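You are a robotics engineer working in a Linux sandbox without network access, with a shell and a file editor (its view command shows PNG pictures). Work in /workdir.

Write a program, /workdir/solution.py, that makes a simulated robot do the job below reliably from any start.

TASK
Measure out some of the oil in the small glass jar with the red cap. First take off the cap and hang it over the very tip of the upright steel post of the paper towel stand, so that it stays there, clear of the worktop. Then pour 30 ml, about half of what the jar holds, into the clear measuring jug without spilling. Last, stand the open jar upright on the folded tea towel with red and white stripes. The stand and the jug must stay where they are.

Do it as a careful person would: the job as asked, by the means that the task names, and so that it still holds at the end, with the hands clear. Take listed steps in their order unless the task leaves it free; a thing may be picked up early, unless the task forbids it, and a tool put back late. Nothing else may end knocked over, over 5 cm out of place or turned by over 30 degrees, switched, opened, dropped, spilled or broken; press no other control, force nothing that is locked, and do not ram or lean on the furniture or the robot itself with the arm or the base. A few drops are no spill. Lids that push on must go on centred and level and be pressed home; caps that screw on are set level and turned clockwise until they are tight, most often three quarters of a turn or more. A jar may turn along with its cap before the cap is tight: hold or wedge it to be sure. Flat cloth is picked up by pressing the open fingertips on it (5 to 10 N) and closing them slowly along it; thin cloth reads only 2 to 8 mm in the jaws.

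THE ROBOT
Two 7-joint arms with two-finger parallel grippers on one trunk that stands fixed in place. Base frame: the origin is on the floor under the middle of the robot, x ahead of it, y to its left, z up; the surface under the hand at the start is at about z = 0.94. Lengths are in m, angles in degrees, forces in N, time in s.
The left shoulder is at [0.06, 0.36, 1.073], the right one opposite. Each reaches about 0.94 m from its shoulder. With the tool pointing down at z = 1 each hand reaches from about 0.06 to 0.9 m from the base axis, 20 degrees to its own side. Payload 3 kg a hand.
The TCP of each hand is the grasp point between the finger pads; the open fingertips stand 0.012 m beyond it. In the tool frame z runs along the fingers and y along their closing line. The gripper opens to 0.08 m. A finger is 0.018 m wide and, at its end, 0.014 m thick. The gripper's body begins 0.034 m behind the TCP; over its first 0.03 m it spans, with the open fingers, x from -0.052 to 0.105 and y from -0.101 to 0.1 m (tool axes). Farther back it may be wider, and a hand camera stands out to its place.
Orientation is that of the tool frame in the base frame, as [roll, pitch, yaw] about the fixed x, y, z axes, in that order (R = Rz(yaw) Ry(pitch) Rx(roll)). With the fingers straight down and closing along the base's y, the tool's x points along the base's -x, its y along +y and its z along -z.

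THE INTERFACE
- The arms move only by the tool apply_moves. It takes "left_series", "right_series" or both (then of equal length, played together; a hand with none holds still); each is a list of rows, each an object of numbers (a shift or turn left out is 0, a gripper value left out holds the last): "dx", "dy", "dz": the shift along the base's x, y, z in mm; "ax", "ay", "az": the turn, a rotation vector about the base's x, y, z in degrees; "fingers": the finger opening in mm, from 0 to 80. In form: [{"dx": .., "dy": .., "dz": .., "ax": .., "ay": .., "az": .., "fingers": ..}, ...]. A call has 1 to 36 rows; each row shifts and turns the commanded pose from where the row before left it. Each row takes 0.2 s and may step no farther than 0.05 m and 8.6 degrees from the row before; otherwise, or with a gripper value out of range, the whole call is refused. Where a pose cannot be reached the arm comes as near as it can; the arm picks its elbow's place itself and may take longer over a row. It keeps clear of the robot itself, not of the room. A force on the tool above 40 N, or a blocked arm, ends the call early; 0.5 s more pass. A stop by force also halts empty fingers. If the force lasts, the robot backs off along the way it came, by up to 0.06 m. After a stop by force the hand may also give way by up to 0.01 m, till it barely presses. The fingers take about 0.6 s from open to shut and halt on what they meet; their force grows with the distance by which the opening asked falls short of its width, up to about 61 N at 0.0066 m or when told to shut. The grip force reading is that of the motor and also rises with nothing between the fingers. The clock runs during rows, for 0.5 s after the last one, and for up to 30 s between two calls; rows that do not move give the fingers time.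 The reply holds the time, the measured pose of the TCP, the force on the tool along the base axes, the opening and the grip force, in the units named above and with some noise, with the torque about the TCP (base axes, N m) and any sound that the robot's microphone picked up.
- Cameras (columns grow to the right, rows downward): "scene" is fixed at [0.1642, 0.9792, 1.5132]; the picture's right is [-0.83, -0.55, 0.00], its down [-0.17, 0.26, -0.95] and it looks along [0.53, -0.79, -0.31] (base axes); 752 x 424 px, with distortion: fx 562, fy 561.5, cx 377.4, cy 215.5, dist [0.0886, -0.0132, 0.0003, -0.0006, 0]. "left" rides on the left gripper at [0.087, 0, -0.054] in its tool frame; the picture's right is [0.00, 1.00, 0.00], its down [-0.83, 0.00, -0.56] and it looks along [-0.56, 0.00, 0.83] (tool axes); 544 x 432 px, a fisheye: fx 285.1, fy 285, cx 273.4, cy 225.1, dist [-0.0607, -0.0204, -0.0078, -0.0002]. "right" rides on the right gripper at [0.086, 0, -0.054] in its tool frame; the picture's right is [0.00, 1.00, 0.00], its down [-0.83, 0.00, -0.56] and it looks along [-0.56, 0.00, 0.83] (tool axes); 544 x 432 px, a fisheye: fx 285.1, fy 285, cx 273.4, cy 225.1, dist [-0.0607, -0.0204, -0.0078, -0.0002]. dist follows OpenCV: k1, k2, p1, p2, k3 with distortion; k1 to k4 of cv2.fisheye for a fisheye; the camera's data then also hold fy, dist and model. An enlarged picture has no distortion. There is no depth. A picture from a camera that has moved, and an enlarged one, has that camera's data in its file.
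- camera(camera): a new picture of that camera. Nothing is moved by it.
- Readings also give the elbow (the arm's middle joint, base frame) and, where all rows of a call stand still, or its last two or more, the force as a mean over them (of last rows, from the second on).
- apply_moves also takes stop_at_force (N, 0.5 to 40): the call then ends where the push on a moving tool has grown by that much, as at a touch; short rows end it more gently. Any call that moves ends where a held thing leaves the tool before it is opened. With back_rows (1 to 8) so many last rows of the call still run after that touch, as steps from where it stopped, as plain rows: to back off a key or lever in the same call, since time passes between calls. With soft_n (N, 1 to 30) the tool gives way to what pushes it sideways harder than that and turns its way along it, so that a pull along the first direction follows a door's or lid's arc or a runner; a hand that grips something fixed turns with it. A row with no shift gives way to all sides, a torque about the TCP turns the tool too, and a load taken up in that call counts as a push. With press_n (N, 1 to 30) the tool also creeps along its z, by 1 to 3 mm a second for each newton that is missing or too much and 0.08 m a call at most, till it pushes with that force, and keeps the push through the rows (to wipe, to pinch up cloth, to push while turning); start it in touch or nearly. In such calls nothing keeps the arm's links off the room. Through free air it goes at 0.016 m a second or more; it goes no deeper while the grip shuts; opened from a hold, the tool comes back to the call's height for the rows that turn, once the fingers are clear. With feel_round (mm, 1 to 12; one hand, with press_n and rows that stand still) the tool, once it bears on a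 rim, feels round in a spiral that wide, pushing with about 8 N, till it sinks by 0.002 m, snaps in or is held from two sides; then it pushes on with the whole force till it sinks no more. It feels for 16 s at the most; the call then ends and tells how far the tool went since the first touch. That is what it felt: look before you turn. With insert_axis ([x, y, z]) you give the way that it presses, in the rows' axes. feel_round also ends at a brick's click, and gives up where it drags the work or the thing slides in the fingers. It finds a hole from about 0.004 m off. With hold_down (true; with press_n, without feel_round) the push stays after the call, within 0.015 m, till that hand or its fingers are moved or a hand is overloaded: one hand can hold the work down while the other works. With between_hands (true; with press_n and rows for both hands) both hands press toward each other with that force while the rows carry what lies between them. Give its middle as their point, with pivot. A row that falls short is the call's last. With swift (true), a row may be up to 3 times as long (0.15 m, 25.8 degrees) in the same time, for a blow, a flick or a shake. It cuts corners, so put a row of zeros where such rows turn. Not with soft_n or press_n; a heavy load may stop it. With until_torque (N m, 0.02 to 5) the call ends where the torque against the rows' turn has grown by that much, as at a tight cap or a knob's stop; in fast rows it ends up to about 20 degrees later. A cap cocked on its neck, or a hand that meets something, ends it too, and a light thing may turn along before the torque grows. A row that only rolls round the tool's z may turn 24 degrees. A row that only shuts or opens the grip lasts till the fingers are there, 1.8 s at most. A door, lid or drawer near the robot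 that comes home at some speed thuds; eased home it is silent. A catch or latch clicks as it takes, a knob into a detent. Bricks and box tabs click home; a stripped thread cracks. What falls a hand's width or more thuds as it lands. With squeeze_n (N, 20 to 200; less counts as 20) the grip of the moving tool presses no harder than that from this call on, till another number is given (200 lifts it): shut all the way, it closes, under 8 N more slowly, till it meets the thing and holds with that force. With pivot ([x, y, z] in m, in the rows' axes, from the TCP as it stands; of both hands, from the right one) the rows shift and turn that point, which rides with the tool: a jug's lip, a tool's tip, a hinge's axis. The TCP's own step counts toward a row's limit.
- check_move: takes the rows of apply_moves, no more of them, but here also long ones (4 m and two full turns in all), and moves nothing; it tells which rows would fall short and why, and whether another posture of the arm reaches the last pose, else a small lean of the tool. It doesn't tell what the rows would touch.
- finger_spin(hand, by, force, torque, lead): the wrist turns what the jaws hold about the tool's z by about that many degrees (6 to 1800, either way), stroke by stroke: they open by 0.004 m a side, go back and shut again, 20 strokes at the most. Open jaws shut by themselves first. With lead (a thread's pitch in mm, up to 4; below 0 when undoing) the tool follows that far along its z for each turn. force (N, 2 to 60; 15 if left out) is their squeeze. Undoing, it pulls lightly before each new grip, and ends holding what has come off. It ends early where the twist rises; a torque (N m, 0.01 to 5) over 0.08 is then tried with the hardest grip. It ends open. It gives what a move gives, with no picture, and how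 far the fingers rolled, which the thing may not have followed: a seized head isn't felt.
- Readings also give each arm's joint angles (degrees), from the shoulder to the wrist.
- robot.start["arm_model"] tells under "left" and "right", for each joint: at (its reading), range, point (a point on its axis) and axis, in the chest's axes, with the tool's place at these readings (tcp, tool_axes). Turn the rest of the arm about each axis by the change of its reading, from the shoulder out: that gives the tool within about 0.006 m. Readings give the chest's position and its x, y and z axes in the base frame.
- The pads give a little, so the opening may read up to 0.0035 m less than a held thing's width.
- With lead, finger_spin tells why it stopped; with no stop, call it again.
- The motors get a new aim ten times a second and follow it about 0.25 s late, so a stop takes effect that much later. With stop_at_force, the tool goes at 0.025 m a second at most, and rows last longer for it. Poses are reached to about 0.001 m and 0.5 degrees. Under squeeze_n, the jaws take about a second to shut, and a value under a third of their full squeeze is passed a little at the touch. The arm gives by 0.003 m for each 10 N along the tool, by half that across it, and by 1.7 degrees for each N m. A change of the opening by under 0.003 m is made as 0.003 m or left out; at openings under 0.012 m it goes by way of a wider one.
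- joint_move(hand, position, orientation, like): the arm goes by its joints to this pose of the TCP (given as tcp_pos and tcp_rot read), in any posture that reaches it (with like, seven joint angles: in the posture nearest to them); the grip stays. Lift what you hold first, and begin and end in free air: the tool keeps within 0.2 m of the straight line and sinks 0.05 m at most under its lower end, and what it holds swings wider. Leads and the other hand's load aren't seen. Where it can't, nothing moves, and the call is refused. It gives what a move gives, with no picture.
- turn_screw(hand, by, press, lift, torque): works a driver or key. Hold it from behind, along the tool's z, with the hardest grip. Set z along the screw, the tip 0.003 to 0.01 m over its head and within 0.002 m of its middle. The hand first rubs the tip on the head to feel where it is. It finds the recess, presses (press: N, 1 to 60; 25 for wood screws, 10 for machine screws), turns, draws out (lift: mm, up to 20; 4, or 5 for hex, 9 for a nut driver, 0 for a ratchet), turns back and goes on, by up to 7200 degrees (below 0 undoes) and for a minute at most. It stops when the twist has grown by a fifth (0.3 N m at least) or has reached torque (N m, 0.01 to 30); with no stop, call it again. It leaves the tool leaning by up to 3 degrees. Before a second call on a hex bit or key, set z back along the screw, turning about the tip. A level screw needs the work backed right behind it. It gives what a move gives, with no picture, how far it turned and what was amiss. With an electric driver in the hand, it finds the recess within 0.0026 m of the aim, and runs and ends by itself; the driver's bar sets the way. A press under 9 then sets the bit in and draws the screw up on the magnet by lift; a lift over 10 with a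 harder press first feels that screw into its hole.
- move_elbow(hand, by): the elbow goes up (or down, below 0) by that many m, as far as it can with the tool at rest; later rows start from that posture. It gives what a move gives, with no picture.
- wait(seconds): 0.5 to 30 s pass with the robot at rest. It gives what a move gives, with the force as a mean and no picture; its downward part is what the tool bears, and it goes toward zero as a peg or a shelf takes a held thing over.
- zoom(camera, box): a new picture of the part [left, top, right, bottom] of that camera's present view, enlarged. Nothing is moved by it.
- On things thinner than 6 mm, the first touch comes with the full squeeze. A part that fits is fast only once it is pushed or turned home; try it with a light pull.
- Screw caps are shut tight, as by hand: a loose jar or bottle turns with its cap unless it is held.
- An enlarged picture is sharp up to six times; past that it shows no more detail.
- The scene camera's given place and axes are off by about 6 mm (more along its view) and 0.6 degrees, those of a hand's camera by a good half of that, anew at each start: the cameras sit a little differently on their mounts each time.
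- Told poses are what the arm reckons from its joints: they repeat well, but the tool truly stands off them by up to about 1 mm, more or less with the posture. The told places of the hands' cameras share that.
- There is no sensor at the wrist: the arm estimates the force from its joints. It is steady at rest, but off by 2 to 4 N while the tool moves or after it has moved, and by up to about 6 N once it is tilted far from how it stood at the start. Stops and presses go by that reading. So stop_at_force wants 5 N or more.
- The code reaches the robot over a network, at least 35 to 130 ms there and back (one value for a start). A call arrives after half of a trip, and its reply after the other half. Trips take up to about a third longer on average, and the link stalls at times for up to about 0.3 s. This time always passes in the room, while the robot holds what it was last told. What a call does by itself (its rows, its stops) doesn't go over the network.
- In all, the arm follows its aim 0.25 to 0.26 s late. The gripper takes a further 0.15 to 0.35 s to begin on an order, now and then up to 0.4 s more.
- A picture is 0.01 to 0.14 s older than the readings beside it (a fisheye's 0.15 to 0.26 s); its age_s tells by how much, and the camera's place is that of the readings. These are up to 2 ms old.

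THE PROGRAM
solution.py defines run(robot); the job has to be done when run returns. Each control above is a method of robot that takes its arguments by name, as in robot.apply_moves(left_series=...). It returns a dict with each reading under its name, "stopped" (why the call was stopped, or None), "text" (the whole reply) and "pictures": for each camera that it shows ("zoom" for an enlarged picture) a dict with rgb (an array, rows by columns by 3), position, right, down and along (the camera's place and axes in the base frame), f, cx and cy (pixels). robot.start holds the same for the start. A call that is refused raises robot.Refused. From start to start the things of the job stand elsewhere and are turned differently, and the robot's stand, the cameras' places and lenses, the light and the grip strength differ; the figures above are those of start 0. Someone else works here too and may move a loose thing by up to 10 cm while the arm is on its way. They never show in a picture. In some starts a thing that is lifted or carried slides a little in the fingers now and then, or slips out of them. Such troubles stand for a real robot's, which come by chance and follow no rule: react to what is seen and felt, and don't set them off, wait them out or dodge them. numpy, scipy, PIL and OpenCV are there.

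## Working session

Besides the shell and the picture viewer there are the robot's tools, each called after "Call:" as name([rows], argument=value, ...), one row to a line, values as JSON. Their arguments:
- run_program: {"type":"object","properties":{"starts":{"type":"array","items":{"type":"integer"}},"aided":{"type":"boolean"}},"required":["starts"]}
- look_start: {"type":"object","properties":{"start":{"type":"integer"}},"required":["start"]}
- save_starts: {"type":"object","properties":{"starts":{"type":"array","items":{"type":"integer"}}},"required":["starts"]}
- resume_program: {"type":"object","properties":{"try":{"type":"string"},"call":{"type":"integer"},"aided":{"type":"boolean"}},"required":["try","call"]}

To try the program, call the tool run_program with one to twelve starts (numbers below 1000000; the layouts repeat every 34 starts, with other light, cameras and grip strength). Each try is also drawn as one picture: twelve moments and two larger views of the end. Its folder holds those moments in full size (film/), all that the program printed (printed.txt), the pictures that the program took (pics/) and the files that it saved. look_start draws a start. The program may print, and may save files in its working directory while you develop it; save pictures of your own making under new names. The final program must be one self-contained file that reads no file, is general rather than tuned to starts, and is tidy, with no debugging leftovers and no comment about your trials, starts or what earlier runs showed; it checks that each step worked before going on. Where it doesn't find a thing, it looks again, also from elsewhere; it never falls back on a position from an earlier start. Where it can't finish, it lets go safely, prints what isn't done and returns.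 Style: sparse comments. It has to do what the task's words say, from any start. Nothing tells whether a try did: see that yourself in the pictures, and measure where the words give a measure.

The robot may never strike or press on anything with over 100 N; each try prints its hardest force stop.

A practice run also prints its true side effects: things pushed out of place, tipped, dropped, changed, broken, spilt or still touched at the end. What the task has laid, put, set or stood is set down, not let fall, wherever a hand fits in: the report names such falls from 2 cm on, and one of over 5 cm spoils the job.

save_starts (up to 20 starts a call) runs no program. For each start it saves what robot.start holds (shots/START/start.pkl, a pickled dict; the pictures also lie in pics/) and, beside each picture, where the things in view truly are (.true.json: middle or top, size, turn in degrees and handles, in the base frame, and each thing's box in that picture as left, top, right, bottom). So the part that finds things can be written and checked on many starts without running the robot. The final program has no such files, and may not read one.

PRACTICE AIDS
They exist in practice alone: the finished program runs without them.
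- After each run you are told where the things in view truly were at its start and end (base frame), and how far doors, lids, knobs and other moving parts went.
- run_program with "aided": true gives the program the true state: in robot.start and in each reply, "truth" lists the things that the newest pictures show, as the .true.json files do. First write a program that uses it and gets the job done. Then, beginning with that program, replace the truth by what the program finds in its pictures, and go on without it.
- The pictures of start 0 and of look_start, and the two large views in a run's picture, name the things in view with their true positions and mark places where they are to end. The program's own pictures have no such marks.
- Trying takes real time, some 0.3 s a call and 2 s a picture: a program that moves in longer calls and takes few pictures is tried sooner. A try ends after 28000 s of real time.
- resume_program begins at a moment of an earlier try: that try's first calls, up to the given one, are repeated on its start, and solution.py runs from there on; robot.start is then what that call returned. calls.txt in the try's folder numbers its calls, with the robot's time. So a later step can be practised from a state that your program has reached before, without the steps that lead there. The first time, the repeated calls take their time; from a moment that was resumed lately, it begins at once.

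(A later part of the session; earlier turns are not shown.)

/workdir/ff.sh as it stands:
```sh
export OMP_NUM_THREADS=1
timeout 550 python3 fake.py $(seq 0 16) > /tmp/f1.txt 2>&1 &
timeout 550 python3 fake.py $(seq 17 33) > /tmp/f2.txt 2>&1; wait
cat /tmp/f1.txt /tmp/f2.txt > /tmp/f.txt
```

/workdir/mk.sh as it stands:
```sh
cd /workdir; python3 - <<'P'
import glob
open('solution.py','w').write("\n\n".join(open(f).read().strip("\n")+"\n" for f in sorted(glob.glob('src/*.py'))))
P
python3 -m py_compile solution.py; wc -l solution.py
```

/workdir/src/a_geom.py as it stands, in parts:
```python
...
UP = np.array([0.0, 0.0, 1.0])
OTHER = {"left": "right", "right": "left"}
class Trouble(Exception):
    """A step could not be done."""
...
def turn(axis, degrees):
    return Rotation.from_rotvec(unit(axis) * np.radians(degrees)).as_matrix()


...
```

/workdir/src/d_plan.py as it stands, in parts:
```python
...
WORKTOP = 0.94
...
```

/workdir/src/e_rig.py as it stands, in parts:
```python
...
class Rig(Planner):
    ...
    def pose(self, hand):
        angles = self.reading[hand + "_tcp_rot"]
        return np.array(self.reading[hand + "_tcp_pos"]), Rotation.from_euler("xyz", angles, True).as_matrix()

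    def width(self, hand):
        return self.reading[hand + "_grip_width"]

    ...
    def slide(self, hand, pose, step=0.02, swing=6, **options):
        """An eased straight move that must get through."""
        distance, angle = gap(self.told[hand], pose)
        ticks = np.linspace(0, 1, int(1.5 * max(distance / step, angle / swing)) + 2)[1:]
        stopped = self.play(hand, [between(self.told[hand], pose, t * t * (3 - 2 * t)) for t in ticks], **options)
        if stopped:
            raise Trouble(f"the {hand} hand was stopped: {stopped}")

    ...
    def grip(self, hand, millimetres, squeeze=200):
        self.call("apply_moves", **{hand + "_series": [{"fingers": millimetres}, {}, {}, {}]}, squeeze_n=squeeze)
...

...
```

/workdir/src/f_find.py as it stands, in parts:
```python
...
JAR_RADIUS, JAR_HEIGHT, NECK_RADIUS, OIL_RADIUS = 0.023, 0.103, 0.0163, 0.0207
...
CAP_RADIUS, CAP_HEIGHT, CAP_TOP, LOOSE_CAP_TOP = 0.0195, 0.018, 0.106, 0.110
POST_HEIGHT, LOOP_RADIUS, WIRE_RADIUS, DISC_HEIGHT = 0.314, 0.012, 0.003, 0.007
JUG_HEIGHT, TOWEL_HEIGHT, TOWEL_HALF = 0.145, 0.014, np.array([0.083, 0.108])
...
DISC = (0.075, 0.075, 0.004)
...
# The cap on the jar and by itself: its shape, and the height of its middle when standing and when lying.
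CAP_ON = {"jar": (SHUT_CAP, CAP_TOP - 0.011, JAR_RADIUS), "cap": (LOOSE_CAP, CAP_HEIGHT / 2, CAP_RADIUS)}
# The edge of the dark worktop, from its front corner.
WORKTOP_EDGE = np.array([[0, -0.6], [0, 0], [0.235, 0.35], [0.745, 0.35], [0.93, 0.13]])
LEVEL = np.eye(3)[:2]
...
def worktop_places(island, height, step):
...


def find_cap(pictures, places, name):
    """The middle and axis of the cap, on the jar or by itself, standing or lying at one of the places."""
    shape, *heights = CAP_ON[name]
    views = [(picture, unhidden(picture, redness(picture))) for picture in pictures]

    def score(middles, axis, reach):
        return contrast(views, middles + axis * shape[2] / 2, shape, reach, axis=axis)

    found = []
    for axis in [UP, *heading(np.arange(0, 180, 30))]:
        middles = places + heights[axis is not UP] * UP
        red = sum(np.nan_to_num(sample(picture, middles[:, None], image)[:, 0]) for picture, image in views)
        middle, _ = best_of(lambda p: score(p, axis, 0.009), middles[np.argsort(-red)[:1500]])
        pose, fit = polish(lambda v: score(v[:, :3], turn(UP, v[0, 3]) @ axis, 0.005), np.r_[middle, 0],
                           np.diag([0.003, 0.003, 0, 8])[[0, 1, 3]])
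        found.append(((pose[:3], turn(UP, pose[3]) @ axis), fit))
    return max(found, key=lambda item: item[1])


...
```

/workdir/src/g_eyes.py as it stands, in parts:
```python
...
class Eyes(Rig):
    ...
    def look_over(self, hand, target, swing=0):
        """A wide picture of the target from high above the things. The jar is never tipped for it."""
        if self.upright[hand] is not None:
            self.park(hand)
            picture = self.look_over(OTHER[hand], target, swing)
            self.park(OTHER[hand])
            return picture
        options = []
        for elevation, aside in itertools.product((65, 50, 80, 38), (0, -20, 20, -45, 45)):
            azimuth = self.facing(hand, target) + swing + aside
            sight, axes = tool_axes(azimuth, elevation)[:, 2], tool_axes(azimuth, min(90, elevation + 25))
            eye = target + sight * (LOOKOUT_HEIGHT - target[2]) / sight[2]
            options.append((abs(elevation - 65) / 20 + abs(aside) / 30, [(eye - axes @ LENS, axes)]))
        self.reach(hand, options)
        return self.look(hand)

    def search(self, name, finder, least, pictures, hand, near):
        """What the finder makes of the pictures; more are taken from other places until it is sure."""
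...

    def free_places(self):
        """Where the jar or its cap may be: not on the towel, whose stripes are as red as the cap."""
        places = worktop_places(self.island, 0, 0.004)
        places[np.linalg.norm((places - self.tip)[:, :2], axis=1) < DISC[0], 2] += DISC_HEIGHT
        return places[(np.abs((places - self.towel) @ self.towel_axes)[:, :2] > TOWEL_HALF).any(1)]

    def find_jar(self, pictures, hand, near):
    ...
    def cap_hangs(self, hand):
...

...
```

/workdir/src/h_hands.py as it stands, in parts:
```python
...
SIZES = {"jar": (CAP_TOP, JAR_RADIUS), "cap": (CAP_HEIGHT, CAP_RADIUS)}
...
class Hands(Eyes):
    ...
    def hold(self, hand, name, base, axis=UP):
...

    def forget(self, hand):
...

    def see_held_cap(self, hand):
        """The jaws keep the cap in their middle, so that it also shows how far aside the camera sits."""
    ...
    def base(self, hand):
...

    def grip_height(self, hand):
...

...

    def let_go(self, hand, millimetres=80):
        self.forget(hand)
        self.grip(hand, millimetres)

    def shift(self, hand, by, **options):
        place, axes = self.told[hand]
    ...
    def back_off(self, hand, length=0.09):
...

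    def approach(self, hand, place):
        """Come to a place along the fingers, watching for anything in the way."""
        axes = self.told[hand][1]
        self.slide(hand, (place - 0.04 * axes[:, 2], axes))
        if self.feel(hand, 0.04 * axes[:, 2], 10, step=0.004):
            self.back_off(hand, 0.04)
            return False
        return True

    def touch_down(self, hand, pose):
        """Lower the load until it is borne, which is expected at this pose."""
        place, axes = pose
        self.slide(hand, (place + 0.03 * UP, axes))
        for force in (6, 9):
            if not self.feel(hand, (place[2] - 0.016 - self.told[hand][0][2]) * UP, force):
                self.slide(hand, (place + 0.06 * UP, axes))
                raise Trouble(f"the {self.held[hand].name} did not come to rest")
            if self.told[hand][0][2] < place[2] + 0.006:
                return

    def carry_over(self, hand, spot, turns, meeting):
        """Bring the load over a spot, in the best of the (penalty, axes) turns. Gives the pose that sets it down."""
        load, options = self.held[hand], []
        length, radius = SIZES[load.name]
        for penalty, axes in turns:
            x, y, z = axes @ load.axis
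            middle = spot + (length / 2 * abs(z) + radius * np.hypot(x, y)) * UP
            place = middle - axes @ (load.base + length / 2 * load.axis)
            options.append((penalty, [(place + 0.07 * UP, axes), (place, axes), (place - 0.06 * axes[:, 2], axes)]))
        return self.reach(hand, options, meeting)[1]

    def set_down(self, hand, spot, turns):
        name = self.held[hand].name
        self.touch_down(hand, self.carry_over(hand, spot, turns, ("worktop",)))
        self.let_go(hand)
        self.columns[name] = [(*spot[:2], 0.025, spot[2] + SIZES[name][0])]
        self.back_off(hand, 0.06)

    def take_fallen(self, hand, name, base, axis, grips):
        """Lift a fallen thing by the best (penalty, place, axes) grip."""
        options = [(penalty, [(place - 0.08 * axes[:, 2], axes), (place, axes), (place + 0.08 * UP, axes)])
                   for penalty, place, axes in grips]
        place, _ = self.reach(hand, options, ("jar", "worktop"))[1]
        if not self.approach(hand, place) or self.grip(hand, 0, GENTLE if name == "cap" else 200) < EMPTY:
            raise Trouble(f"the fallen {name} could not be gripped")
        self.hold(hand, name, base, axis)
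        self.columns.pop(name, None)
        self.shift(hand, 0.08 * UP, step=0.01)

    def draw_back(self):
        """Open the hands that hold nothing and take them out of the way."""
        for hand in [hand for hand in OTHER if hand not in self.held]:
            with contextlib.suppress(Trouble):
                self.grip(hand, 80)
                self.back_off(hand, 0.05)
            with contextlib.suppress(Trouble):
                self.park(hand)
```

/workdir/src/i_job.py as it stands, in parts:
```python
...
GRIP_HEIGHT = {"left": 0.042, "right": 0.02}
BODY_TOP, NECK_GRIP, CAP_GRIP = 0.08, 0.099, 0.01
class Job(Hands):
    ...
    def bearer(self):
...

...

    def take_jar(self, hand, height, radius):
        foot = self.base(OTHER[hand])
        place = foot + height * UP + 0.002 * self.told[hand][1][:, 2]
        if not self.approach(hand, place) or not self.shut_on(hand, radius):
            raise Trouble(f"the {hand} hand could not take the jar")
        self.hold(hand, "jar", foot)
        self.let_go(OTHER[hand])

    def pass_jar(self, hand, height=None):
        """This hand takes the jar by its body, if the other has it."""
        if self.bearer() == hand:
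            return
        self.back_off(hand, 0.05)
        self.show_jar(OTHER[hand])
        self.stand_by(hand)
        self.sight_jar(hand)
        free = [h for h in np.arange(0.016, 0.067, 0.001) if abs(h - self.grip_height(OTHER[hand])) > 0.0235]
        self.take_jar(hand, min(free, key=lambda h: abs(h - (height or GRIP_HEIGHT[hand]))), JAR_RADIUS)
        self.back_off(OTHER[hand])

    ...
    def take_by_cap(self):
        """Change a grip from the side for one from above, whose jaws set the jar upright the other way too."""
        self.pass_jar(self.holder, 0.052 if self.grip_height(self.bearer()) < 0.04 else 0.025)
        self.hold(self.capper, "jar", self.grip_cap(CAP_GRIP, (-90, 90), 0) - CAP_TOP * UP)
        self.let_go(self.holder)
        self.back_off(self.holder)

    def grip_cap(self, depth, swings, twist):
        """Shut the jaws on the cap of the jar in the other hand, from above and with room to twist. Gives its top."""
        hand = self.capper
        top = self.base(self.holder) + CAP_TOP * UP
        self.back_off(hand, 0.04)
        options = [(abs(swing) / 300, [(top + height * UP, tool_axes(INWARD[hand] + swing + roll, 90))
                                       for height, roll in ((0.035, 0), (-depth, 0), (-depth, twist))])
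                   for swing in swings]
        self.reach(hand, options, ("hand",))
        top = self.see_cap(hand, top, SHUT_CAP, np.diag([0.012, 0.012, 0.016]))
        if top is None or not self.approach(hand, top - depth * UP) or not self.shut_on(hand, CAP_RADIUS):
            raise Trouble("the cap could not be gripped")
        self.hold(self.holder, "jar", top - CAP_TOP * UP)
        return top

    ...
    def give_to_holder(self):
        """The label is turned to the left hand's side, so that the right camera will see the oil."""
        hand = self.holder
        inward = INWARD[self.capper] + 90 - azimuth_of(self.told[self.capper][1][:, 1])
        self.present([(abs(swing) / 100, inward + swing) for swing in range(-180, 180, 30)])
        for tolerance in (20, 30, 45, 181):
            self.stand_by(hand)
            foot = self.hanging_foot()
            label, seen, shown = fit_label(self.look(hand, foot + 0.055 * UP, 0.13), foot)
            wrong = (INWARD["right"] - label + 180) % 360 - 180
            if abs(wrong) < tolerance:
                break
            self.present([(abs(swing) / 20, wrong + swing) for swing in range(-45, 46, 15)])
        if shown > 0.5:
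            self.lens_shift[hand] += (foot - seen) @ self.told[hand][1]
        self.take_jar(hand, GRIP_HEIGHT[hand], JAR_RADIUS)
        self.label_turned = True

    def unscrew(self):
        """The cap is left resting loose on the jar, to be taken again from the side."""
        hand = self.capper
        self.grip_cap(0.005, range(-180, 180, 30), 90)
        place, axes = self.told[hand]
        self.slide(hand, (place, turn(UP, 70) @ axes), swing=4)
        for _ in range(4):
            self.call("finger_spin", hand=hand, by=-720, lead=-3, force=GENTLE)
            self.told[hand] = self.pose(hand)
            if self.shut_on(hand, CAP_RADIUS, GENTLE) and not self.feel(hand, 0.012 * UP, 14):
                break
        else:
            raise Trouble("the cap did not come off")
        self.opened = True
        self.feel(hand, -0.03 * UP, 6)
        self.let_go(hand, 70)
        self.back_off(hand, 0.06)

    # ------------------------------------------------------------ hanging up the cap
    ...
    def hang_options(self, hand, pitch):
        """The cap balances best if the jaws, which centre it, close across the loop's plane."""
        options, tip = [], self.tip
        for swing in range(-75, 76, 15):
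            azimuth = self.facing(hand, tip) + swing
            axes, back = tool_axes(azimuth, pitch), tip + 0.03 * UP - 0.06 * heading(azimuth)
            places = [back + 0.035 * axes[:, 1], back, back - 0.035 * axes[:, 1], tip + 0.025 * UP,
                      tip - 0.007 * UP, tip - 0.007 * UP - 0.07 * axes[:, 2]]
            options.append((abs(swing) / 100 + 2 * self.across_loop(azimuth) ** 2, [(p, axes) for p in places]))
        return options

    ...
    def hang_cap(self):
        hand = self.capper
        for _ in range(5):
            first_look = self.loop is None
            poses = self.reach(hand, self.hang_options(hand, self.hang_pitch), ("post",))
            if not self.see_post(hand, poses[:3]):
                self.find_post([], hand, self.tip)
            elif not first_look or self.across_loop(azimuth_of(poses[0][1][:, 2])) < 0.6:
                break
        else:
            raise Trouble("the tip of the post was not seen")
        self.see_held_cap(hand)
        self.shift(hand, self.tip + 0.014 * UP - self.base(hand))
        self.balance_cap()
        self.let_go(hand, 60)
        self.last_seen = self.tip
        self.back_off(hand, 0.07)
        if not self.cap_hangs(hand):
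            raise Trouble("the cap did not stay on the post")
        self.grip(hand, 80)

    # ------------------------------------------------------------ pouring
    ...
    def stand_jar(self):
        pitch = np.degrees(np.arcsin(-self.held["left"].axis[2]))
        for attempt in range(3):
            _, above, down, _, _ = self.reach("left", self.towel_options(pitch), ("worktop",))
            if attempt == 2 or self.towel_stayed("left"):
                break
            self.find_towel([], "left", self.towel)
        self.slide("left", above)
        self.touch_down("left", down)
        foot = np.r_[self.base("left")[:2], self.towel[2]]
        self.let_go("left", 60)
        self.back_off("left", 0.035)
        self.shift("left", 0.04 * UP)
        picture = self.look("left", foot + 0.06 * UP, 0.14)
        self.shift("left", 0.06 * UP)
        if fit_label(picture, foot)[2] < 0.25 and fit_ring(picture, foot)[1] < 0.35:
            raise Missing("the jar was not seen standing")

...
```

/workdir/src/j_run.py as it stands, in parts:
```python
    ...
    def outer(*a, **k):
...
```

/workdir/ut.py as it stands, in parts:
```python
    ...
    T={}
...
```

```bash
cd /workdir && cut -c1-240 runs/017_start112/dev.txt | awk '$1>=126 && $1<=146' ; grep -h "TRUE" runs/016_start83/dev.txt | tail -3 | cut -c1-220; grep -h "find_cap" runs/016_start83/dev.txt runs/016_start91/dev.txt | cut -c1-120; cat fake2.py
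```

```text
126 attempt/stand/pass_jar/stand_by/reach joint 248.1 right [0.4, -0.1198, 1.2848] F [-3.7, -2.0, 0.3] w 0.0443 0.08  dq 1
128   PIC attempt/stand/pass_jar/sight_jar right {'left': [0.4, 0.0, 1.2649]} TRUE foot [0.4, -0.001, 1.2635] 0 -165.0 cap [0.616, -0.001, 1.255] 7
129 attempt/stand/pass_jar/take_jar/approach/slide apply 251.3 right [0.3999, -0.0377, 1.2839] F [-4.0, -1.9, 0.6] w 0.0443 0.08  
130 attempt/stand/pass_jar/take_jar/approach/feel apply 253.9 right [0.3998, 0.002, 1.2835] F [-2.0, -1.8, 0.0] w 0.0443 0.08  
131 attempt/stand/pass_jar/take_jar/shut_on/grip apply 255.9 right [0.3999, 0.0019, 1.2835] F [-1.9, -1.6, -0.1] w 0.0443 0.0445  
132 attempt/stand/pass_jar/take_jar/let_go/grip apply 257.7 left [0.3924, -0.0044, 1.3073] F [-23.9, -0.5, -2.9] w 0.0783 0.0445  
133 attempt/stand/pass_jar/back_off/shift/slide apply 259.7 left [0.4021, 0.0896, 1.308] F [1.6, -1.0, -0.6] w 0.08 0.0445  
134 attempt/draw_back/draw_back/grip apply 261.1 left [0.4021, 0.0894, 1.3079] F [1.7, -1.0, -0.5] w 0.08 0.0445  
135 attempt/draw_back/draw_back/back_off/shift/slide apply 262.5 left [0.4017, 0.14, 1.3079] F [1.8, 0.1, 0.1] w 0.08 0.0445  
136 attempt/draw_back/draw_back/park/reach joint 264.2 left [0.4196, 0.2353, 1.3183] F [-0.8, 0.0, 0.2] w 0.08 0.0445  dq 0
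137 attempt/draw_back/draw_back/park/reach joint 265.9 left [0.4193, 0.3899, 1.3734] F [-1.5, -1.9, 1.2] w 0.08 0.0445  dq 1
138 attempt/stand/take_neck/show_jar/slide apply 268.6 right [0.3999, 0.002, 1.2831] F [-3.8, -1.8, 0.5] w 0.08 0.0445  
139 attempt/stand/take_neck/reach joint 270.9 left [0.4006, 0.0464, 1.4184] F [-0.8, 0.2, 0.3] w 0.08 0.0445  dq 1
141   PIC attempt/stand/take_neck/sight_jar left {'right': [0.4001, 0.0002, 1.2654]} TRUE foot [0.4, -0.001, 1.2625] 0 -165.0 cap [0.616, -0.001, 1.255] 7
142 attempt/stand/take_neck/take_jar/approach/slide apply 274.1 left [0.3994, 0.0237, 1.3909] F [0.5, 0.9, 0.5] w 0.08 0.0445  
143 attempt/stand/take_neck/take_jar/approach/feel apply 276.9 left [0.3994, -0.0017, 1.3603] F [1.6, -0.2, 0.3] w 0.08 0.0445  
144 attempt/stand/take_neck/take_jar/shut_on/grip apply 278.9 left [0.4002, -0.0023, 1.3599] F [4.1, 0.6, 0.0] w 0.0334 0.0445  
145 attempt/stand/take_neck/take_jar/let_go/grip apply 280.7 right [0.3998, 0.0019, 1.283] F [-2.6, -1.1, -2.2] w 0.0334 0.08  
146 attempt/stand/take_neck/back_off/shift/slide apply 283.3 right [0.3995, -0.1181, 1.2827] F [-1.7, -0.2, 0.5] w 0.0334 0.08  
45   PIC attempt/open_jar/pick_jar/right_jar/take_fallen right {} TRUE foot [0.578, 0.043, 0.9195] 88 -79.0 cap [0.624, 0.048, 0.981] 88
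57   PIC attempt/open_jar/pick_jar/find_jar/search/look_over right {} TRUE foot [0.578, 0.043, 0.9195] 88 -79.0 cap [0.624, 0.048, 0.981] 88
61   PIC attempt/open_jar/pick_jar/right_jar/take_fallen right {} TRUE foot [0.578, 0.043, 0.9195] 88 -79.0 cap [0.624, 0.048, 0.981] 88
      find_cap (([0.4606, -0.0001, 1.035] [0.0, 0.0, 1.0]) 0.9953) (8.0s)
      find_cap (([0.6223, 0.0435, 0.97] [0.5974, 0.802, 0.0]) 0.6551) (0.5s)
      find_cap (([0.6276, 0.0483, 0.97] [0.0708, 0.9975, 0.0]) 0.4451) (0.3s)
      find_cap (([0.6244, 0.045, 0.97] [0.999, 0.0441, 0.0]) 0.706) (0.6s)
      find_cap (([0.629, 0.046, 0.97] [0.9911, 0.1335, 0.0]) 0.3126) (0.2s)
      find_cap (([0.6245, 0.0441, 0.97] [-0.9998, -0.0192, 0.0]) 0.7192) (0.6s)
      find_cap (([0.6307, 0.0466, 0.97] [0.9948, 0.1014, 0.0]) 0.3105) (0.3s)
      find_cap (([0.4831, 0.0245, 1.035] [0.0, 0.0, 1.0]) 0.9471) (12.1s)
      find_cap (([0.7033, -0.1994, 0.949] [0.0, 0.0, 1.0]) 1.0) (0.7s)
      find_cap (([0.701, -0.1987, 0.949] [0.0, 0.0, 1.0]) 0.9978) (0.4s)
      find_cap (([0.9429, 0.2266, 0.9595] [-0.9956, -0.0933, 0.0]) 0.4569) (0.5s)
      find_cap (([0.8657, 0.242, 0.949] [0.0, 0.0, 1.0]) 0.3458) (1.0s)
      find_cap (([0.9637, 0.2295, 0.9595] [-0.9602, 0.2792, 0.0]) 0.3836) (0.5s)
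      find_cap (([0.9615, 0.2315, 0.9595] [-0.9459, 0.3244, 0.0]) 0.286) (1.5s)
      find_cap (([0.9021, 0.2358, 0.9595] [0.5044, 0.8635, 0.0]) 0.5175) (0.6s)
      find_cap (([0.9448, 0.2314, 0.9595] [0.4211, 0.907, 0.0]) 0.3774) (2.1s)
      find_cap (([0.9433, 0.2333, 0.9595] [0.9995, -0.0316, 0.0]) 0.5663) (0.6s)
      find_cap (([0.9562, 0.2392, 0.949] [0.0, 0.0, 1.0]) 0.3496) (2.7s)
      find_cap (([0.7966, 0.2498, 0.949] [0.0, 0.0, 1.0]) 0.4806) (0.5s)
exec(open('fake.py').read().split("if __name__")[0])
import io,contextlib
class RJob(FJob):
    def grip(s,hand,mm,squeeze=200):
        if mm==0 and sys._getframe(1).f_code.co_name=='take_fallen': s.robot.want=.038
        return super().grip(hand,mm,squeeze)
    def take_fallen(s,hand,name,middle,axis,grips):
        super().take_fallen(hand,name,middle,axis,grips); s.trace.append('TOOK h%.3f p%.0f x%.0f'%(s.grip_height(hand),np.degrees(np.arcsin(-s.told[hand][1][2,2])),s.held[hand].axis[0]))
    def take_cap(s,pitch):
        if s.state.get('gone'):
            s.state['gone']=False; return False
        return super().take_cap(pitch)
    def touch_down(s,hand,pose):
        s.slide(hand,pose)
        if s.held[hand].name=='cap':
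            if s.state.pop('inverted',False): return
            s.shift(hand,-.011*UP)
kind=sys.argv[1]
for n in map(int,sys.argv[3:]):
  for k in range(int(sys.argv[2])):
    r=Fake(n); j=RJob(r); j.trace=[]; mock(n,j,0); j.prepare(); g=globals(); rnd=np.random.default_rng(n*100+k)
    pl=j.free_places(); centre=j.home if kind=='jar' else j.tip-.15*heading(j.facing(j.capper,j.tip))
    pl=pl[np.linalg.norm((pl-centre)[:,:2],axis=1)<(.18 if kind=='jar' else .2)]
    while True:
        p=pl[rnd.integers(len(pl))]; way=heading(rnd.uniform(0,360)); pts=p-np.outer([0,.04,.08] if kind=='jar' else [0],way)
        if np.linalg.norm((pts-j.jug)[:,:2],axis=1).min()>.07 and np.linalg.norm((pts-j.tip)[:,:2],axis=1).min()>(.09 if kind=='jar' else .035) and on_worktop(j.island,pts).all() and p[2]<.95: break
    standing=kind=='cap' and rnd.random()<.7
    j.state={'pose':(p+.009*UP,UP) if standing else (p+.023*UP,way)}; g['find_cap']=lambda *a,**k:(j.state['pose'],1); g['find_lie']=lambda p,m,a:a
    j.last_seen=p; j.trace=[]; t0=time.time()
    try:
        if kind=='jar': del j.columns['jar']; j.park(j.capper); j.open_jar()
        else:
            j.last_seen=None; pose=j.state['pose']; j.open_jar(); j.last_seen=p; j.trace=[]; j.state.update(gone=True,inverted=k%2==1); j.hang()
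        res='ok'
    except Trouble as e: res='FAIL '+str(e)
    print(n,k,j.capper,res,p.round(2)[:2],'up' if standing else '%.0f'%azimuth_of(way),'jug%.2f post%.2f'%(np.linalg.norm((p-j.jug)[:2]),np.linalg.norm((p-j.tip)[:2])),'cpu %.0f'%(time.time()-t0),' '.join(j.trace),flush=True)
```

```bash
cd /workdir && cat fake.py; cat lg.py
```

```text
import glob,os
exec(open('ut.py').read())
F=pickle.load(open('isl.pkl','rb'))
exec(open('old/fakerobot.py').read())
def jugaxis(T):
    c=np.array(T['measuring jug']['centre']); return c-.012*unit((np.array(T['measuring jug']['handles'][0])-c)*[1,1,0])
class FJob(Job):
    def shut_on(s,hand,radius,squeeze=200): s.robot.want=2*radius-.001; return super().shut_on(hand,radius,squeeze)
    def feel(s,hand,shift,force,step=.002):
        if shift[2]<-.015 and abs(shift[0])+abs(shift[1])<1e-6 and force<8: super().feel(hand,shift+(.016 if shift[2]<-.04 else .007)*UP,force,step); return True
        return super().feel(hand,shift,force,step)
    def choose(s,hand,options,meeting=(),seeds=24):
        b=super().choose(hand,options,meeting,seeds)
        f=sys._getframe(1)
        if f.f_code.co_name=='reach': f=f.f_back
        s.trace.append('%s:%s'%(f.f_code.co_name[:7],'-' if b is None else '%.1f/%d'%(b[0],b[3]*1000)))
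        return b
    def centre_cap(s,hand,second): s.slide(hand,second); return True
    def measure_oil(s,e): s.e=e; return super().measure_oil(e)
    def cap_hangs(s,h): s.trace.append('across%.2f'%s.across_loop(azimuth_of(s.told[h][1][:,2]))); return True
    def draw_back(s): s.trace.append('TROUBLE[%s]'%sys._getframe(1).f_locals.get('reason')); super().draw_back()
def mock(n,j,noise):
    T=truth(n); g=globals(); r=np.random.default_rng(n+int(noise*1e4)); e=lambda: np.r_[r.normal(0,noise,2),0]
    tip=np.r_[T['paper towel stand']['centre'][:2],1.254]+e(); jug=np.r_[jugaxis(T)[:2],1.085]+e(); cap=np.r_[T['lid']['centre'][:2],1.046]+e(); tw=np.r_[T['folded tea towel']['centre'][:2],.954]+e()
    g['find_island']=lambda p:((np.array([F[n][0],F[n][1],0]),turn(UP,np.degrees(F[n][2]))),1)
    g['find_cap']=lambda *a,**k:((cap-.011*UP,UP),1); g['find_stand']=lambda *a:(tip,1); g['find_jug']=lambda *a:(jug,1)
    hd=unit((np.array(T['measuring jug']['handles'][0])-jugaxis(T))*[1,1,0]); g['find_handle']=lambda *a:[turn(UP,d)@hd for d in (-5,0,5)]
    g['find_towel']=lambda *a:((tw,turn(UP,T['folded tea towel']['yaw'])),1)
    g['fit_cap']=lambda p,guess,shape,sp:(guess+(.004*UP if len(sp)==1 and shape==SHUT_CAP else 0),1); g['fit_ring']=lambda p,f:(f.copy(),1); g['fit_post']=lambda p,t:(t,T['paper towel stand']['yaw']+float(os.environ.get('LOOP',0)),1)
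    g['fit_legs']=lambda p,t,l:(t,1); g['fit_held_cap']=lambda p,t:(t,1)
    g['fit_label']=lambda p,f:(j.robot.label(j),f,1)
    def lev(p,f,lo,hi): p['position']=f+(j.e-.012)*UP; return j.e,1
    g['fit_level']=lev
if __name__=='__main__':
  import os
  for n in (map(int,sys.argv[1:]) if sys.argv[1:] else range(34)):
    r=Fake(n); j=FJob(r); j.trace=[]; t0=time.time(); mock(n,j,float(os.environ.get('NOISE',0)))
    try: j.run(); res='ok'
    except Trouble as e: res='FAIL '+str(e)
    print(n,j.capper,res,r.calls,'%.0fs cpu %.0f'%(r.t,time.time()-t0),' '.join(j.trace),flush=True)
exec(open('ut.py').read())
def logs(pat):
    for f in sorted(glob.glob(f'runs/{pat}/log.pkl')):
        with open(f,'rb') as fh:
            while True:
                try: es=pickle.load(fh)
                except EOFError: break
                for e in (es if isinstance(es,list) else [es]):
                    e['run']=f.split('/')[1]; yield e
def sheet(es,cols=5,scale=.7,out='v/a.jpg',draw=None):
    ims=[]
    for e in es:
        im=np.ascontiguousarray((e['im'] if 'im' in e else e['pic']['rgb'])[::-1,::-1,::-1]); 
        cv2.putText(im,'%s %s %s %s'%(e['run'].replace('start',''),e['n'],e['tag'].split('/')[-1],e.get('note','')),(3,20),0,.7,(0,255,255),2); ims.append(im)
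    cv2.imwrite(out,mont(ims,cols,scale),[1,90])
if __name__=='__main__':
    tags=sys.argv[2].split(',') if sys.argv[2:] and sys.argv[2]!='all' else None
    sheet([e for e in logs(sys.argv[1]) if not tags or any(t==str(e['n']) if t.isdigit() else t in e['tag'] for t in tags)],int(sys.argv[3]) if sys.argv[3:] else 5,float(sys.argv[4]) if sys.argv[4:] else .7)
```

```bash
cd /workdir && python3 - <<'E'
import glob,re,numpy as np
for f in sorted(glob.glob('runs/01[5-7]_*/dev.txt')):
    for l in open(f):
        m=re.search(r' F \[([^\]]*)\]',l)
        if m:
            F=np.array(eval(m.group(1)))
            if np.linalg.norm(F)>11: print(f[5:18],l[:190].strip())
E
sed -n '/^12[5-9]\|^13[0-3]/p' runs/017_start112/calls.txt | cut -c1-400; python3 lg.py "017_start112" 128,141 2 1
```

```text
015_start43/d 32 attempt/open_jar/give_to_holder/give_to_holder/take_jar/let_go/grip apply 75.0 right [0.4018, -0.004, 1.361] F [1.7, -11.8, 1.0] w 0.045 0.079
015_start57/d 33 attempt/open_jar/give_to_holder/give_to_holder/take_jar/let_go/grip apply 70.8 right [0.4027, -0.0042, 1.3609] F [2.0, -11.1, -0.1] w 0.0452 0.0788
016_start72/d 32 attempt/open_jar/give_to_holder/give_to_holder/take_jar/let_go/grip apply 67.3 right [0.4005, -0.0042, 1.3597] F [-4.8, -13.2, -0.9] w 0.0447 0.0792
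016_start91/d 34 attempt/open_jar/give_to_holder/give_to_holder/take_jar/let_go/grip apply 72.4 right [0.4027, -0.0039, 1.3614] F [5.1, -9.8, -0.7] w 0.0447 0.0787
017_start106/ 142 attempt/hang/fetch_cap/take_fallen/grip apply 269.8 right [0.6553, -0.2881, 0.9604] F [-3.0, -2.5, 14.0] w 0.0445 0.0376
017_start112/ 132 attempt/stand/pass_jar/take_jar/let_go/grip apply 257.7 left [0.3924, -0.0044, 1.3073] F [-23.9, -0.5, -2.9] w 0.0783 0.0445
125 246.3 s apply_moves
126 248.1 s joint_move
127 249.2 s wait
128 249.3 s zoom
129 251.3 s apply_moves
130 253.9 s apply_moves
131 255.9 s apply_moves
132 257.7 s apply_moves
133 259.7 s apply_moves
```

View /workdir/v/a.jpg

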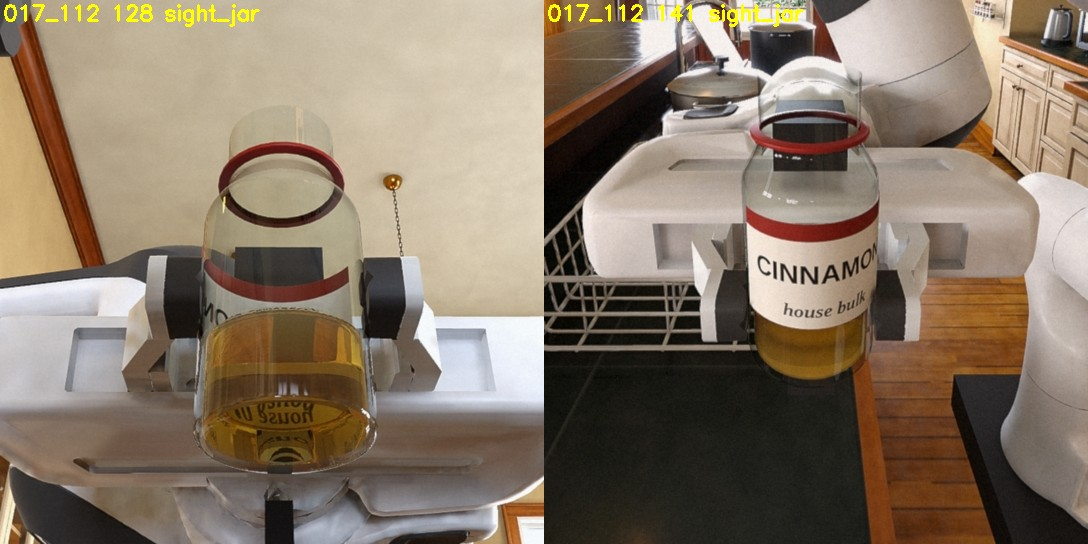

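```bash
cd /workdir && python3 - <<'E'
import re
def sub(f,a,b,n=1):
    s=open(f).read(); assert s.count(a)>=1,(f,a); assert n!=1 or s.count(a)==1,(f,a,s.count(a)); open(f,'w').write(s.replace(a,b))
H,J,G,F='src/h_hands.py','src/i_job.py','src/g_eyes.py','src/f_find.py'
sub(H,'''    def let_go(self, hand, millimetres=80):
        self.forget(hand)
        self.grip(hand, millimetres)

''','')
sub(H,'''    def approach(self, hand, place):''','''    def let_go(self, hand, retreat=0.06, play=16):
        """The jaws open wide only once they are clear of everything."""
        self.forget(hand)
        self.grip(hand, min(80, 1000 * self.width(hand) + play))
        self.back_off(hand, retreat)
        self.grip(hand, 80)

    def approach(self, hand, place):''')
sub(H,'''self.slide(hand, (place + 0.06 * UP, axes))
                raise''','''self.slide(hand, (place + 0.03 * UP, axes))
                raise''')
sub(H,'''[(place + 0.07 * UP, axes), (place, axes), (place - 0.06 * axes[:, 2], axes)]''','''[(place + 0.05 * UP, axes), (place, axes), (place - 0.05 * axes[:, 2], axes)]''')
sub(H,'''        self.let_go(hand)
        self.columns[name] = [(*spot[:2], 0.025, spot[2] + SIZES[name][0])]
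        self.back_off(hand, 0.06)
''','''        self.columns[name] = [(*spot[:2], 0.025, spot[2] + SIZES[name][0])]
        self.let_go(hand, 0.05)
''')
sub(H,'''        options = [(penalty, [(place - 0.08 * axes[:, 2], axes), (place, axes), (place + 0.08 * UP, axes)])
                   for penalty, place, axes in grips]
''','''        options = []
        for penalty, place, axes in grips:
            tips = place + 0.012 * axes[:, 2] + np.outer(np.linspace(-0.054, 0.054, 13), axes[:, 1])
            lowest = tips[0, 2] - 0.009 * abs(axes[2, 0])
            rise = max(0, self.floor(tips, 0.015).max() + 0.004 - lowest)
            place = place + rise * UP
            options.append((penalty + 150 * rise,
                            [(place - 0.08 * axes[:, 2], axes), (place, axes), (place + 0.08 * UP, axes)]))
''')
sub(G,'''    def free_places(self):
        """Where the jar or its cap may be: not on the towel, whose stripes are as red as the cap."""
        places = worktop_places(self.island, 0, 0.004)
        places[np.linalg.norm((places - self.tip)[:, :2], axis=1) < DISC[0], 2] += DISC_HEIGHT
        return places[(np.abs((places - self.towel) @ self.towel_axes)[:, :2] > TOWEL_HALF).any(1)]
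''','''    def floor(self, places, margin=0.0):
        """The height of the worktop, or of the stand's disc, under the places."""
        return WORKTOP + DISC_HEIGHT * (np.linalg.norm((places - self.tip)[:, :2], axis=1) < DISC[0] + margin)

    def free_places(self):
        """Where the jar or its cap may be: not at the towel, whose stripes are as red as the cap."""
        places = worktop_places(self.island, 0, 0.004)
        places[:, 2] = self.floor(places)
        return places[(np.abs((places - self.towel) @ self.towel_axes)[:, :2] > TOWEL_HALF + 0.035).any(1)]
''')
sub(F,'''        found.append(((pose[:3], turn(UP, pose[3]) @ axis), fit))''','''        strayed = np.linalg.norm(pose[:3] - middle) > 0.012
        found.append(((pose[:3], turn(UP, pose[3]) @ axis), 0 if strayed else fit))''')
sub(F,"0.314, 0.012, 0.003, 0.007","0.314, 0.012, 0.003, 0.008")
sub(J,'''    def take_jar(self, hand, height, radius):''','''    def take_jar(self, hand, height, radius, retreat):''')
sub(J,'''        self.hold(hand, "jar", foot)
        self.let_go(OTHER[hand])''','''        self.hold(hand, "jar", foot)
        self.let_go(OTHER[hand], retreat)''')
sub(J,'''abs(h - self.grip_height(OTHER[hand])) > 0.0235]
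        self.take_jar(hand, min(free, key=lambda h: abs(h - (height or GRIP_HEIGHT[hand]))), JAR_RADIUS)
        self.back_off(OTHER[hand])''','''abs(h - self.grip_height(OTHER[hand])) > 0.0245]
        self.take_jar(hand, min(free, key=lambda h: abs(h - (height or GRIP_HEIGHT[hand]))), JAR_RADIUS, 0.09)''')
sub(J,'''        self.let_go(hand)
        self.slide(hand, second)
        return False''','''        self.grip(hand, 80)
        self.slide(hand, second)
        return False''')
sub(J,'''        """Change a grip from the side for one from above, whose jaws set the jar upright the other way too."""
        self.pass_jar(self.holder, 0.052 if self.grip_height(self.bearer()) < 0.04 else 0.025)
        self.hold(self.capper, "jar", self.grip_cap(CAP_GRIP, (-90, 90), 0) - CAP_TOP * UP)
        self.let_go(self.holder)
        self.back_off(self.holder)
''','''        """Change a grip from the side for one from above, by which the jar can be turned."""
        self.pass_jar(self.holder, 0.048 if self.grip_height(self.bearer()) < 0.04 else 0.025)
        swings = (-90, 90) if self.grip_height(self.holder) < 0.028 else (0, -20, 20, 180)
        self.hold(self.capper, "jar", self.grip_cap(CAP_GRIP, swings, 0) - CAP_TOP * UP)
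        self.let_go(self.holder, 0.09)
''')
sub(J,'''        top = self.base(self.holder) + CAP_TOP * UP
        self.back_off(hand, 0.04)
''','''        top = self.base(self.holder) + CAP_TOP * UP
''')
sub(J,"self.take_jar(hand, GRIP_HEIGHT[hand], JAR_RADIUS)","self.take_jar(hand, GRIP_HEIGHT[hand], JAR_RADIUS, 0.04)")
sub(J,'''        self.let_go(hand, 70)
        self.back_off(hand, 0.06)
''','''        self.let_go(hand, 0.05)
''',2)
sub(J,"[back + 0.035 * axes[:, 1], back, back - 0.035 * axes[:, 1], tip","[back + 0.06 * axes[:, 1], back, back - 0.06 * axes[:, 1], tip")
sub(J,'''("post",))
            if not self.see_post''','''("post",))
            self.see_held_cap(hand)
            if not self.see_post''')
sub(J,'''        self.let_go(hand, 60)
        self.last_seen = self.tip
        self.back_off(hand, 0.07)
        if not self.cap_hangs(hand):
            raise Trouble("the cap did not stay on the post")
        self.grip(hand, 80)
''','''        self.last_seen = self.tip
        self.let_go(hand, 0.07, 22)
        if not self.cap_hangs(hand):
            raise Trouble("the cap did not stay on the post")
''')
sub(J,'''CAP_RADIUS)
        self.back_off("right", 0.12)
''','''CAP_RADIUS, 0.12)
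''')
sub(J,'''        self.let_go("left", 60)
        self.back_off("left", 0.035)
''','''        self.let_go("left", 0.035, 26)
''')
E
sh mk.sh; grep -n "let_go" src/*.py; sh ff.sh; grep -c " ok " /tmp/f.txt; grep -v "^Poured" /tmp/f.txt | awk '{printf "%s %s %s %s %s ", $1,$2,$3,$4,$5; for(i=8;i<=NF;i++) if ($i ~ /^(prepare|hang_ca|across|TROUBLE)/) printf "%s ", $i; print ""}'; grep "Not done" /tmp/f.txt
```

```text
1790 solution.py
src/h_hands.py:73:    def let_go(self, hand, retreat=0.06, play=16):
src/h_hands.py:115:        self.let_go(hand, 0.05)
src/i_job.py:71:        self.let_go(OTHER[hand], retreat)
src/i_job.py:144:        self.let_go(self.holder, 0.09)
src/i_job.py:211:        self.let_go(hand, 0.05)
src/i_job.py:287:        self.let_go(hand, 0.05)
src/i_job.py:337:        self.let_go(hand, 0.07, 22)
src/i_job.py:465:        self.let_go("left", 0.035, 26)
34
0 right ok 169 212s prepare:1.8/12 hang_ca:1.8/12 hang_ca:2.5/12 across0.56 
1 right ok 146 191s prepare:1.8/12 hang_ca:1.9/12 across0.56 
2 right ok 165 204s prepare:1.8/12 hang_ca:1.8/12 hang_ca:2.4/12 across0.35 
3 right ok 167 210s prepare:1.8/12 hang_ca:1.8/12 hang_ca:3.3/12 across0.74 
4 right ok 168 212s prepare:1.8/12 hang_ca:1.8/12 hang_ca:2.8/12 across0.27 
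5 right ok 167 206s prepare:1.8/12 hang_ca:2.0/12 hang_ca:3.4/8 across0.73 
6 left ok 165 222s prepare:- prepare:- prepare:1.8/12 hang_ca:1.8/12 across0.21 
7 right ok 168 211s prepare:1.8/12 hang_ca:1.8/12 hang_ca:2.7/12 across0.52 
8 right ok 167 210s prepare:1.8/12 hang_ca:1.8/12 hang_ca:2.6/12 across0.10 
9 right ok 170 216s prepare:1.8/12 hang_ca:1.8/12 hang_ca:2.5/12 across0.21 
10 right ok 152 194s prepare:1.8/12 hang_ca:2.0/12 across0.39 
11 right ok 150 193s prepare:1.7/12 hang_ca:1.8/12 across0.31 
12 right ok 171 217s prepare:1.7/12 hang_ca:1.8/12 hang_ca:2.5/12 across0.33 
13 right ok 170 213s prepare:1.8/12 hang_ca:1.9/12 hang_ca:2.3/12 across0.32 
14 right ok 167 208s prepare:1.7/12 hang_ca:1.8/12 hang_ca:2.4/12 across0.13 
15 right ok 146 189s prepare:1.8/12 hang_ca:2.0/12 across0.17 
16 right ok 153 198s prepare:1.8/12 hang_ca:1.8/12 across0.20 
17 right ok 155 205s prepare:1.7/12 hang_ca:1.8/12 across0.05 
18 right ok 158 208s prepare:1.8/12 hang_ca:1.9/12 across0.28 
19 left ok 185 237s prepare:- prepare:- prepare:1.8/12 hang_ca:1.8/12 hang_ca:2.4/12 across0.19 
20 right ok 161 203s prepare:1.7/12 hang_ca:1.8/12 hang_ca:2.9/12 across0.52 
21 right ok 165 204s prepare:1.7/12 hang_ca:1.8/12 hang_ca:2.1/12 across0.25 
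22 right ok 167 210s prepare:1.8/12 hang_ca:1.8/12 hang_ca:3.0/12 across0.81 
23 right ok 173 217s prepare:1.8/12 hang_ca:1.9/12 hang_ca:3.6/11 across0.94 
24 right ok 167 207s prepare:1.8/12 hang_ca:1.9/12 hang_ca:2.5/12 across0.56 
25 right ok 168 210s prepare:1.8/12 hang_ca:1.8/12 hang_ca:2.7/12 across0.18 
26 right ok 154 200s prepare:1.7/12 hang_ca:1.8/12 across0.22 
27 right ok 158 208s prepare:1.8/12 hang_ca:1.8/12 across0.38 
28 right ok 155 204s prepare:1.8/12 hang_ca:1.8/12 across0.56 
29 right ok 147 193s prepare:1.8/12 hang_ca:1.8/12 across0.46 
30 right ok 166 206s prepare:1.8/12 hang_ca:1.8/12 hang_ca:2.8/12 across0.43 
31 right ok 169 213s prepare:1.8/12 hang_ca:1.8/12 hang_ca:2.1/12 across0.27 
32 right ok 172 216s prepare:- prepare:2.0/11 hang_ca:2.1/11 hang_ca:3.7/11 across0.96 
33 right ok 166 206s prepare:1.8/12 hang_ca:1.9/12 hang_ca:3.4/12 across0.76 
```

```bash
cd /workdir && diff -r old/src_017 src | grep -c '^[<>]' && grep -n "0.06 \* axes\[:, 1\]" src/i_job.py && cp /tmp/f.txt /tmp/f_wide.txt && cp solution.py /tmp/sol_wide.py && sed -i 's/back + 0.06 \* axes\[:, 1\], back, back - 0.06 \* axes\[:, 1\]/back + 0.035 * axes[:, 1], back, back - 0.035 * axes[:, 1]/' solution.py && sh ff.sh; cp /tmp/sol_wide.py solution.py; for f in /tmp/f_wide.txt /tmp/f.txt; do grep -o "across[0-9.]*" $f | sed 's/across//' | tr '\n' ' '; echo; done
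```

```text
86
298:            places = [back + 0.06 * axes[:, 1], back, back - 0.06 * axes[:, 1], tip + 0.025 * UP,
0.56 0.56 0.35 0.74 0.27 0.73 0.21 0.52 0.10 0.21 0.39 0.31 0.33 0.32 0.13 0.17 0.20 0.05 0.28 0.19 0.52 0.25 0.81 0.94 0.56 0.18 0.22 0.38 0.56 0.46 0.43 0.27 0.96 0.76 
0.56 0.56 0.35 0.74 0.27 0.73 0.21 0.52 0.10 0.21 0.39 0.31 0.33 0.32 0.13 0.17 0.20 0.05 0.28 0.19 0.52 0.25 0.81 0.94 0.56 0.18 0.22 0.38 0.56 0.46 0.43 0.27 0.96 0.76 
```

```bash
cd /workdir && sh mk.sh && export OMP_NUM_THREADS=1 && (timeout 560 python3 fake2.py cap 2 $(seq 0 2 33) > /tmp/c1.txt 2>&1 & timeout 560 python3 fake2.py cap 2 $(seq 1 2 33) > /tmp/c2.txt 2>&1; wait); cat /tmp/c1.txt /tmp/c2.txt | grep -c " ok "; cat /tmp/c1.txt /tmp/c2.txt | grep -v " ok " | cut -c1-330
```

```text
1790 solution.py
49
2 0 right FAIL the right hand cannot reach its work [ 0.68 -0.38] up jug0.55 post0.22 cpu 6 TROUBLE[None] park:0.4/158 park:0.3/183 look_ov:0.2/183 take_fa:- take_fa:-
8 0 right FAIL the right hand cannot reach its work [ 0.44 -0.35] up jug0.63 post0.30 cpu 7 TROUBLE[None] park:0.4/157 park:0.3/183 look_ov:0.2/161 take_fa:- take_fa:-
16 1 right FAIL the right hand cannot reach its work [ 0.74 -0.33] -96 jug0.51 post0.13 cpu 4 TROUBLE[None] park:0.4/158 park:0.3/183 look_ov:0.3/167 take_fa:- take_fa:-
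20 0 right FAIL the right hand cannot reach its work [ 0.78 -0.3 ] up jug0.54 post0.10 cpu 5 TROUBLE[None] park:0.5/159 park:0.3/184 look_ov:0.5/100 take_fa:- take_fa:-
20 1 right FAIL the right hand cannot reach its work [ 0.48 -0.36] up jug0.58 post0.33 cpu 5 TROUBLE[None] park:0.5/159 park:0.3/184 look_ov:0.2/170 take_fa:- take_fa:-
22 1 right FAIL the right hand cannot reach its work [ 0.65 -0.01] 51 jug0.19 post0.10 cpu 5 TROUBLE[None] park:0.4/157 park:0.3/182 look_ov:0.3/130 take_fa:- take_fa:-
24 0 right FAIL the right hand cannot reach its work [ 0.73 -0.04] 128 jug0.30 post0.06 cpu 4 TROUBLE[None] park:0.5/158 park:0.3/183 look_ov:0.9/189 take_fa:- take_fa:-
26 1 right FAIL the right hand cannot reach its work [ 0.54 -0.26] up jug0.45 post0.28 cpu 7 TROUBLE[None] park:0.4/157 park:0.3/183 look_ov:0.1/182 take_fa:- take_fa:-
28 0 right FAIL the right hand cannot reach its work [ 0.45 -0.33] -43 jug0.56 post0.26 cpu 4 TROUBLE[None] park:0.5/158 park:0.3/184 look_ov:0.2/162 take_fa:- take_fa:-
30 1 right FAIL the right hand cannot reach its work [ 0.54 -0.32] -61 jug0.59 post0.25 cpu 4 TROUBLE[None] park:0.4/157 park:0.3/183 look_ov:0.1/181 take_fa:- take_fa:-
32 0 right FAIL the right hand cannot reach its work [0.83 0.02] up jug0.22 post0.07 cpu 7 TROUBLE[None] park:0.5/157 park:0.3/183 look_ov:1.0/190 take_fa:- take_fa:-
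32 1 right FAIL the right hand cannot reach its work [0.79 0.09] up jug0.22 post0.14 cpu 7 TROUBLE[None] park:0.5/157 park:0.3/183 look_ov:1.0/190 take_fa:- take_fa:-
7 0 right FAIL the right hand cannot reach its work [ 0.84 -0.34] 92 jug0.47 post0.10 cpu 5 TROUBLE[None] park:0.4/157 park:0.3/183 look_ov:0.9/192 take_fa:- take_fa:-
7 1 right FAIL the right hand cannot reach its work [ 0.63 -0.39] -17 jug0.52 post0.25 cpu 4 TROUBLE[None] park:0.4/157 park:0.3/183 look_ov:0.2/191 take_fa:- take_fa:-
11 1 right FAIL the right hand cannot reach its work [ 0.51 -0.31] 26 jug0.52 post0.32 cpu 4 TROUBLE[None] park:0.4/158 park:0.3/183 look_ov:0.1/175 take_fa:- take_fa:-
17 0 right FAIL the right hand cannot reach its work [ 0.56 -0.42] up jug0.65 post0.28 cpu 7 TROUBLE[None] park:0.4/157 park:0.3/183 look_ov:0.2/183 take_fa:- take_fa:-
17 1 right FAIL the right hand cannot reach its work [ 0.76 -0.13] up jug0.41 post0.12 cpu 7 TROUBLE[None] park:0.4/157 park:0.3/183 look_ov:0.9/189 take_fa:- take_fa:-
19 0 left FAIL the left hand cannot reach its work [0.29 0.48] up jug0.11 post0.32 cpu 6 TROUBLE[None] park:0.5/158 park:0.3/182 look_ov:0.4/129 take_fa:- take_fa:-
33 0 right FAIL the right hand cannot reach its work [ 0.82 -0.14] up jug0.36 post0.08 cpu 7 TROUBLE[None] park:0.5/157 park:0.3/183 look_ov:0.9/192 take_fa:- take_fa:-
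```

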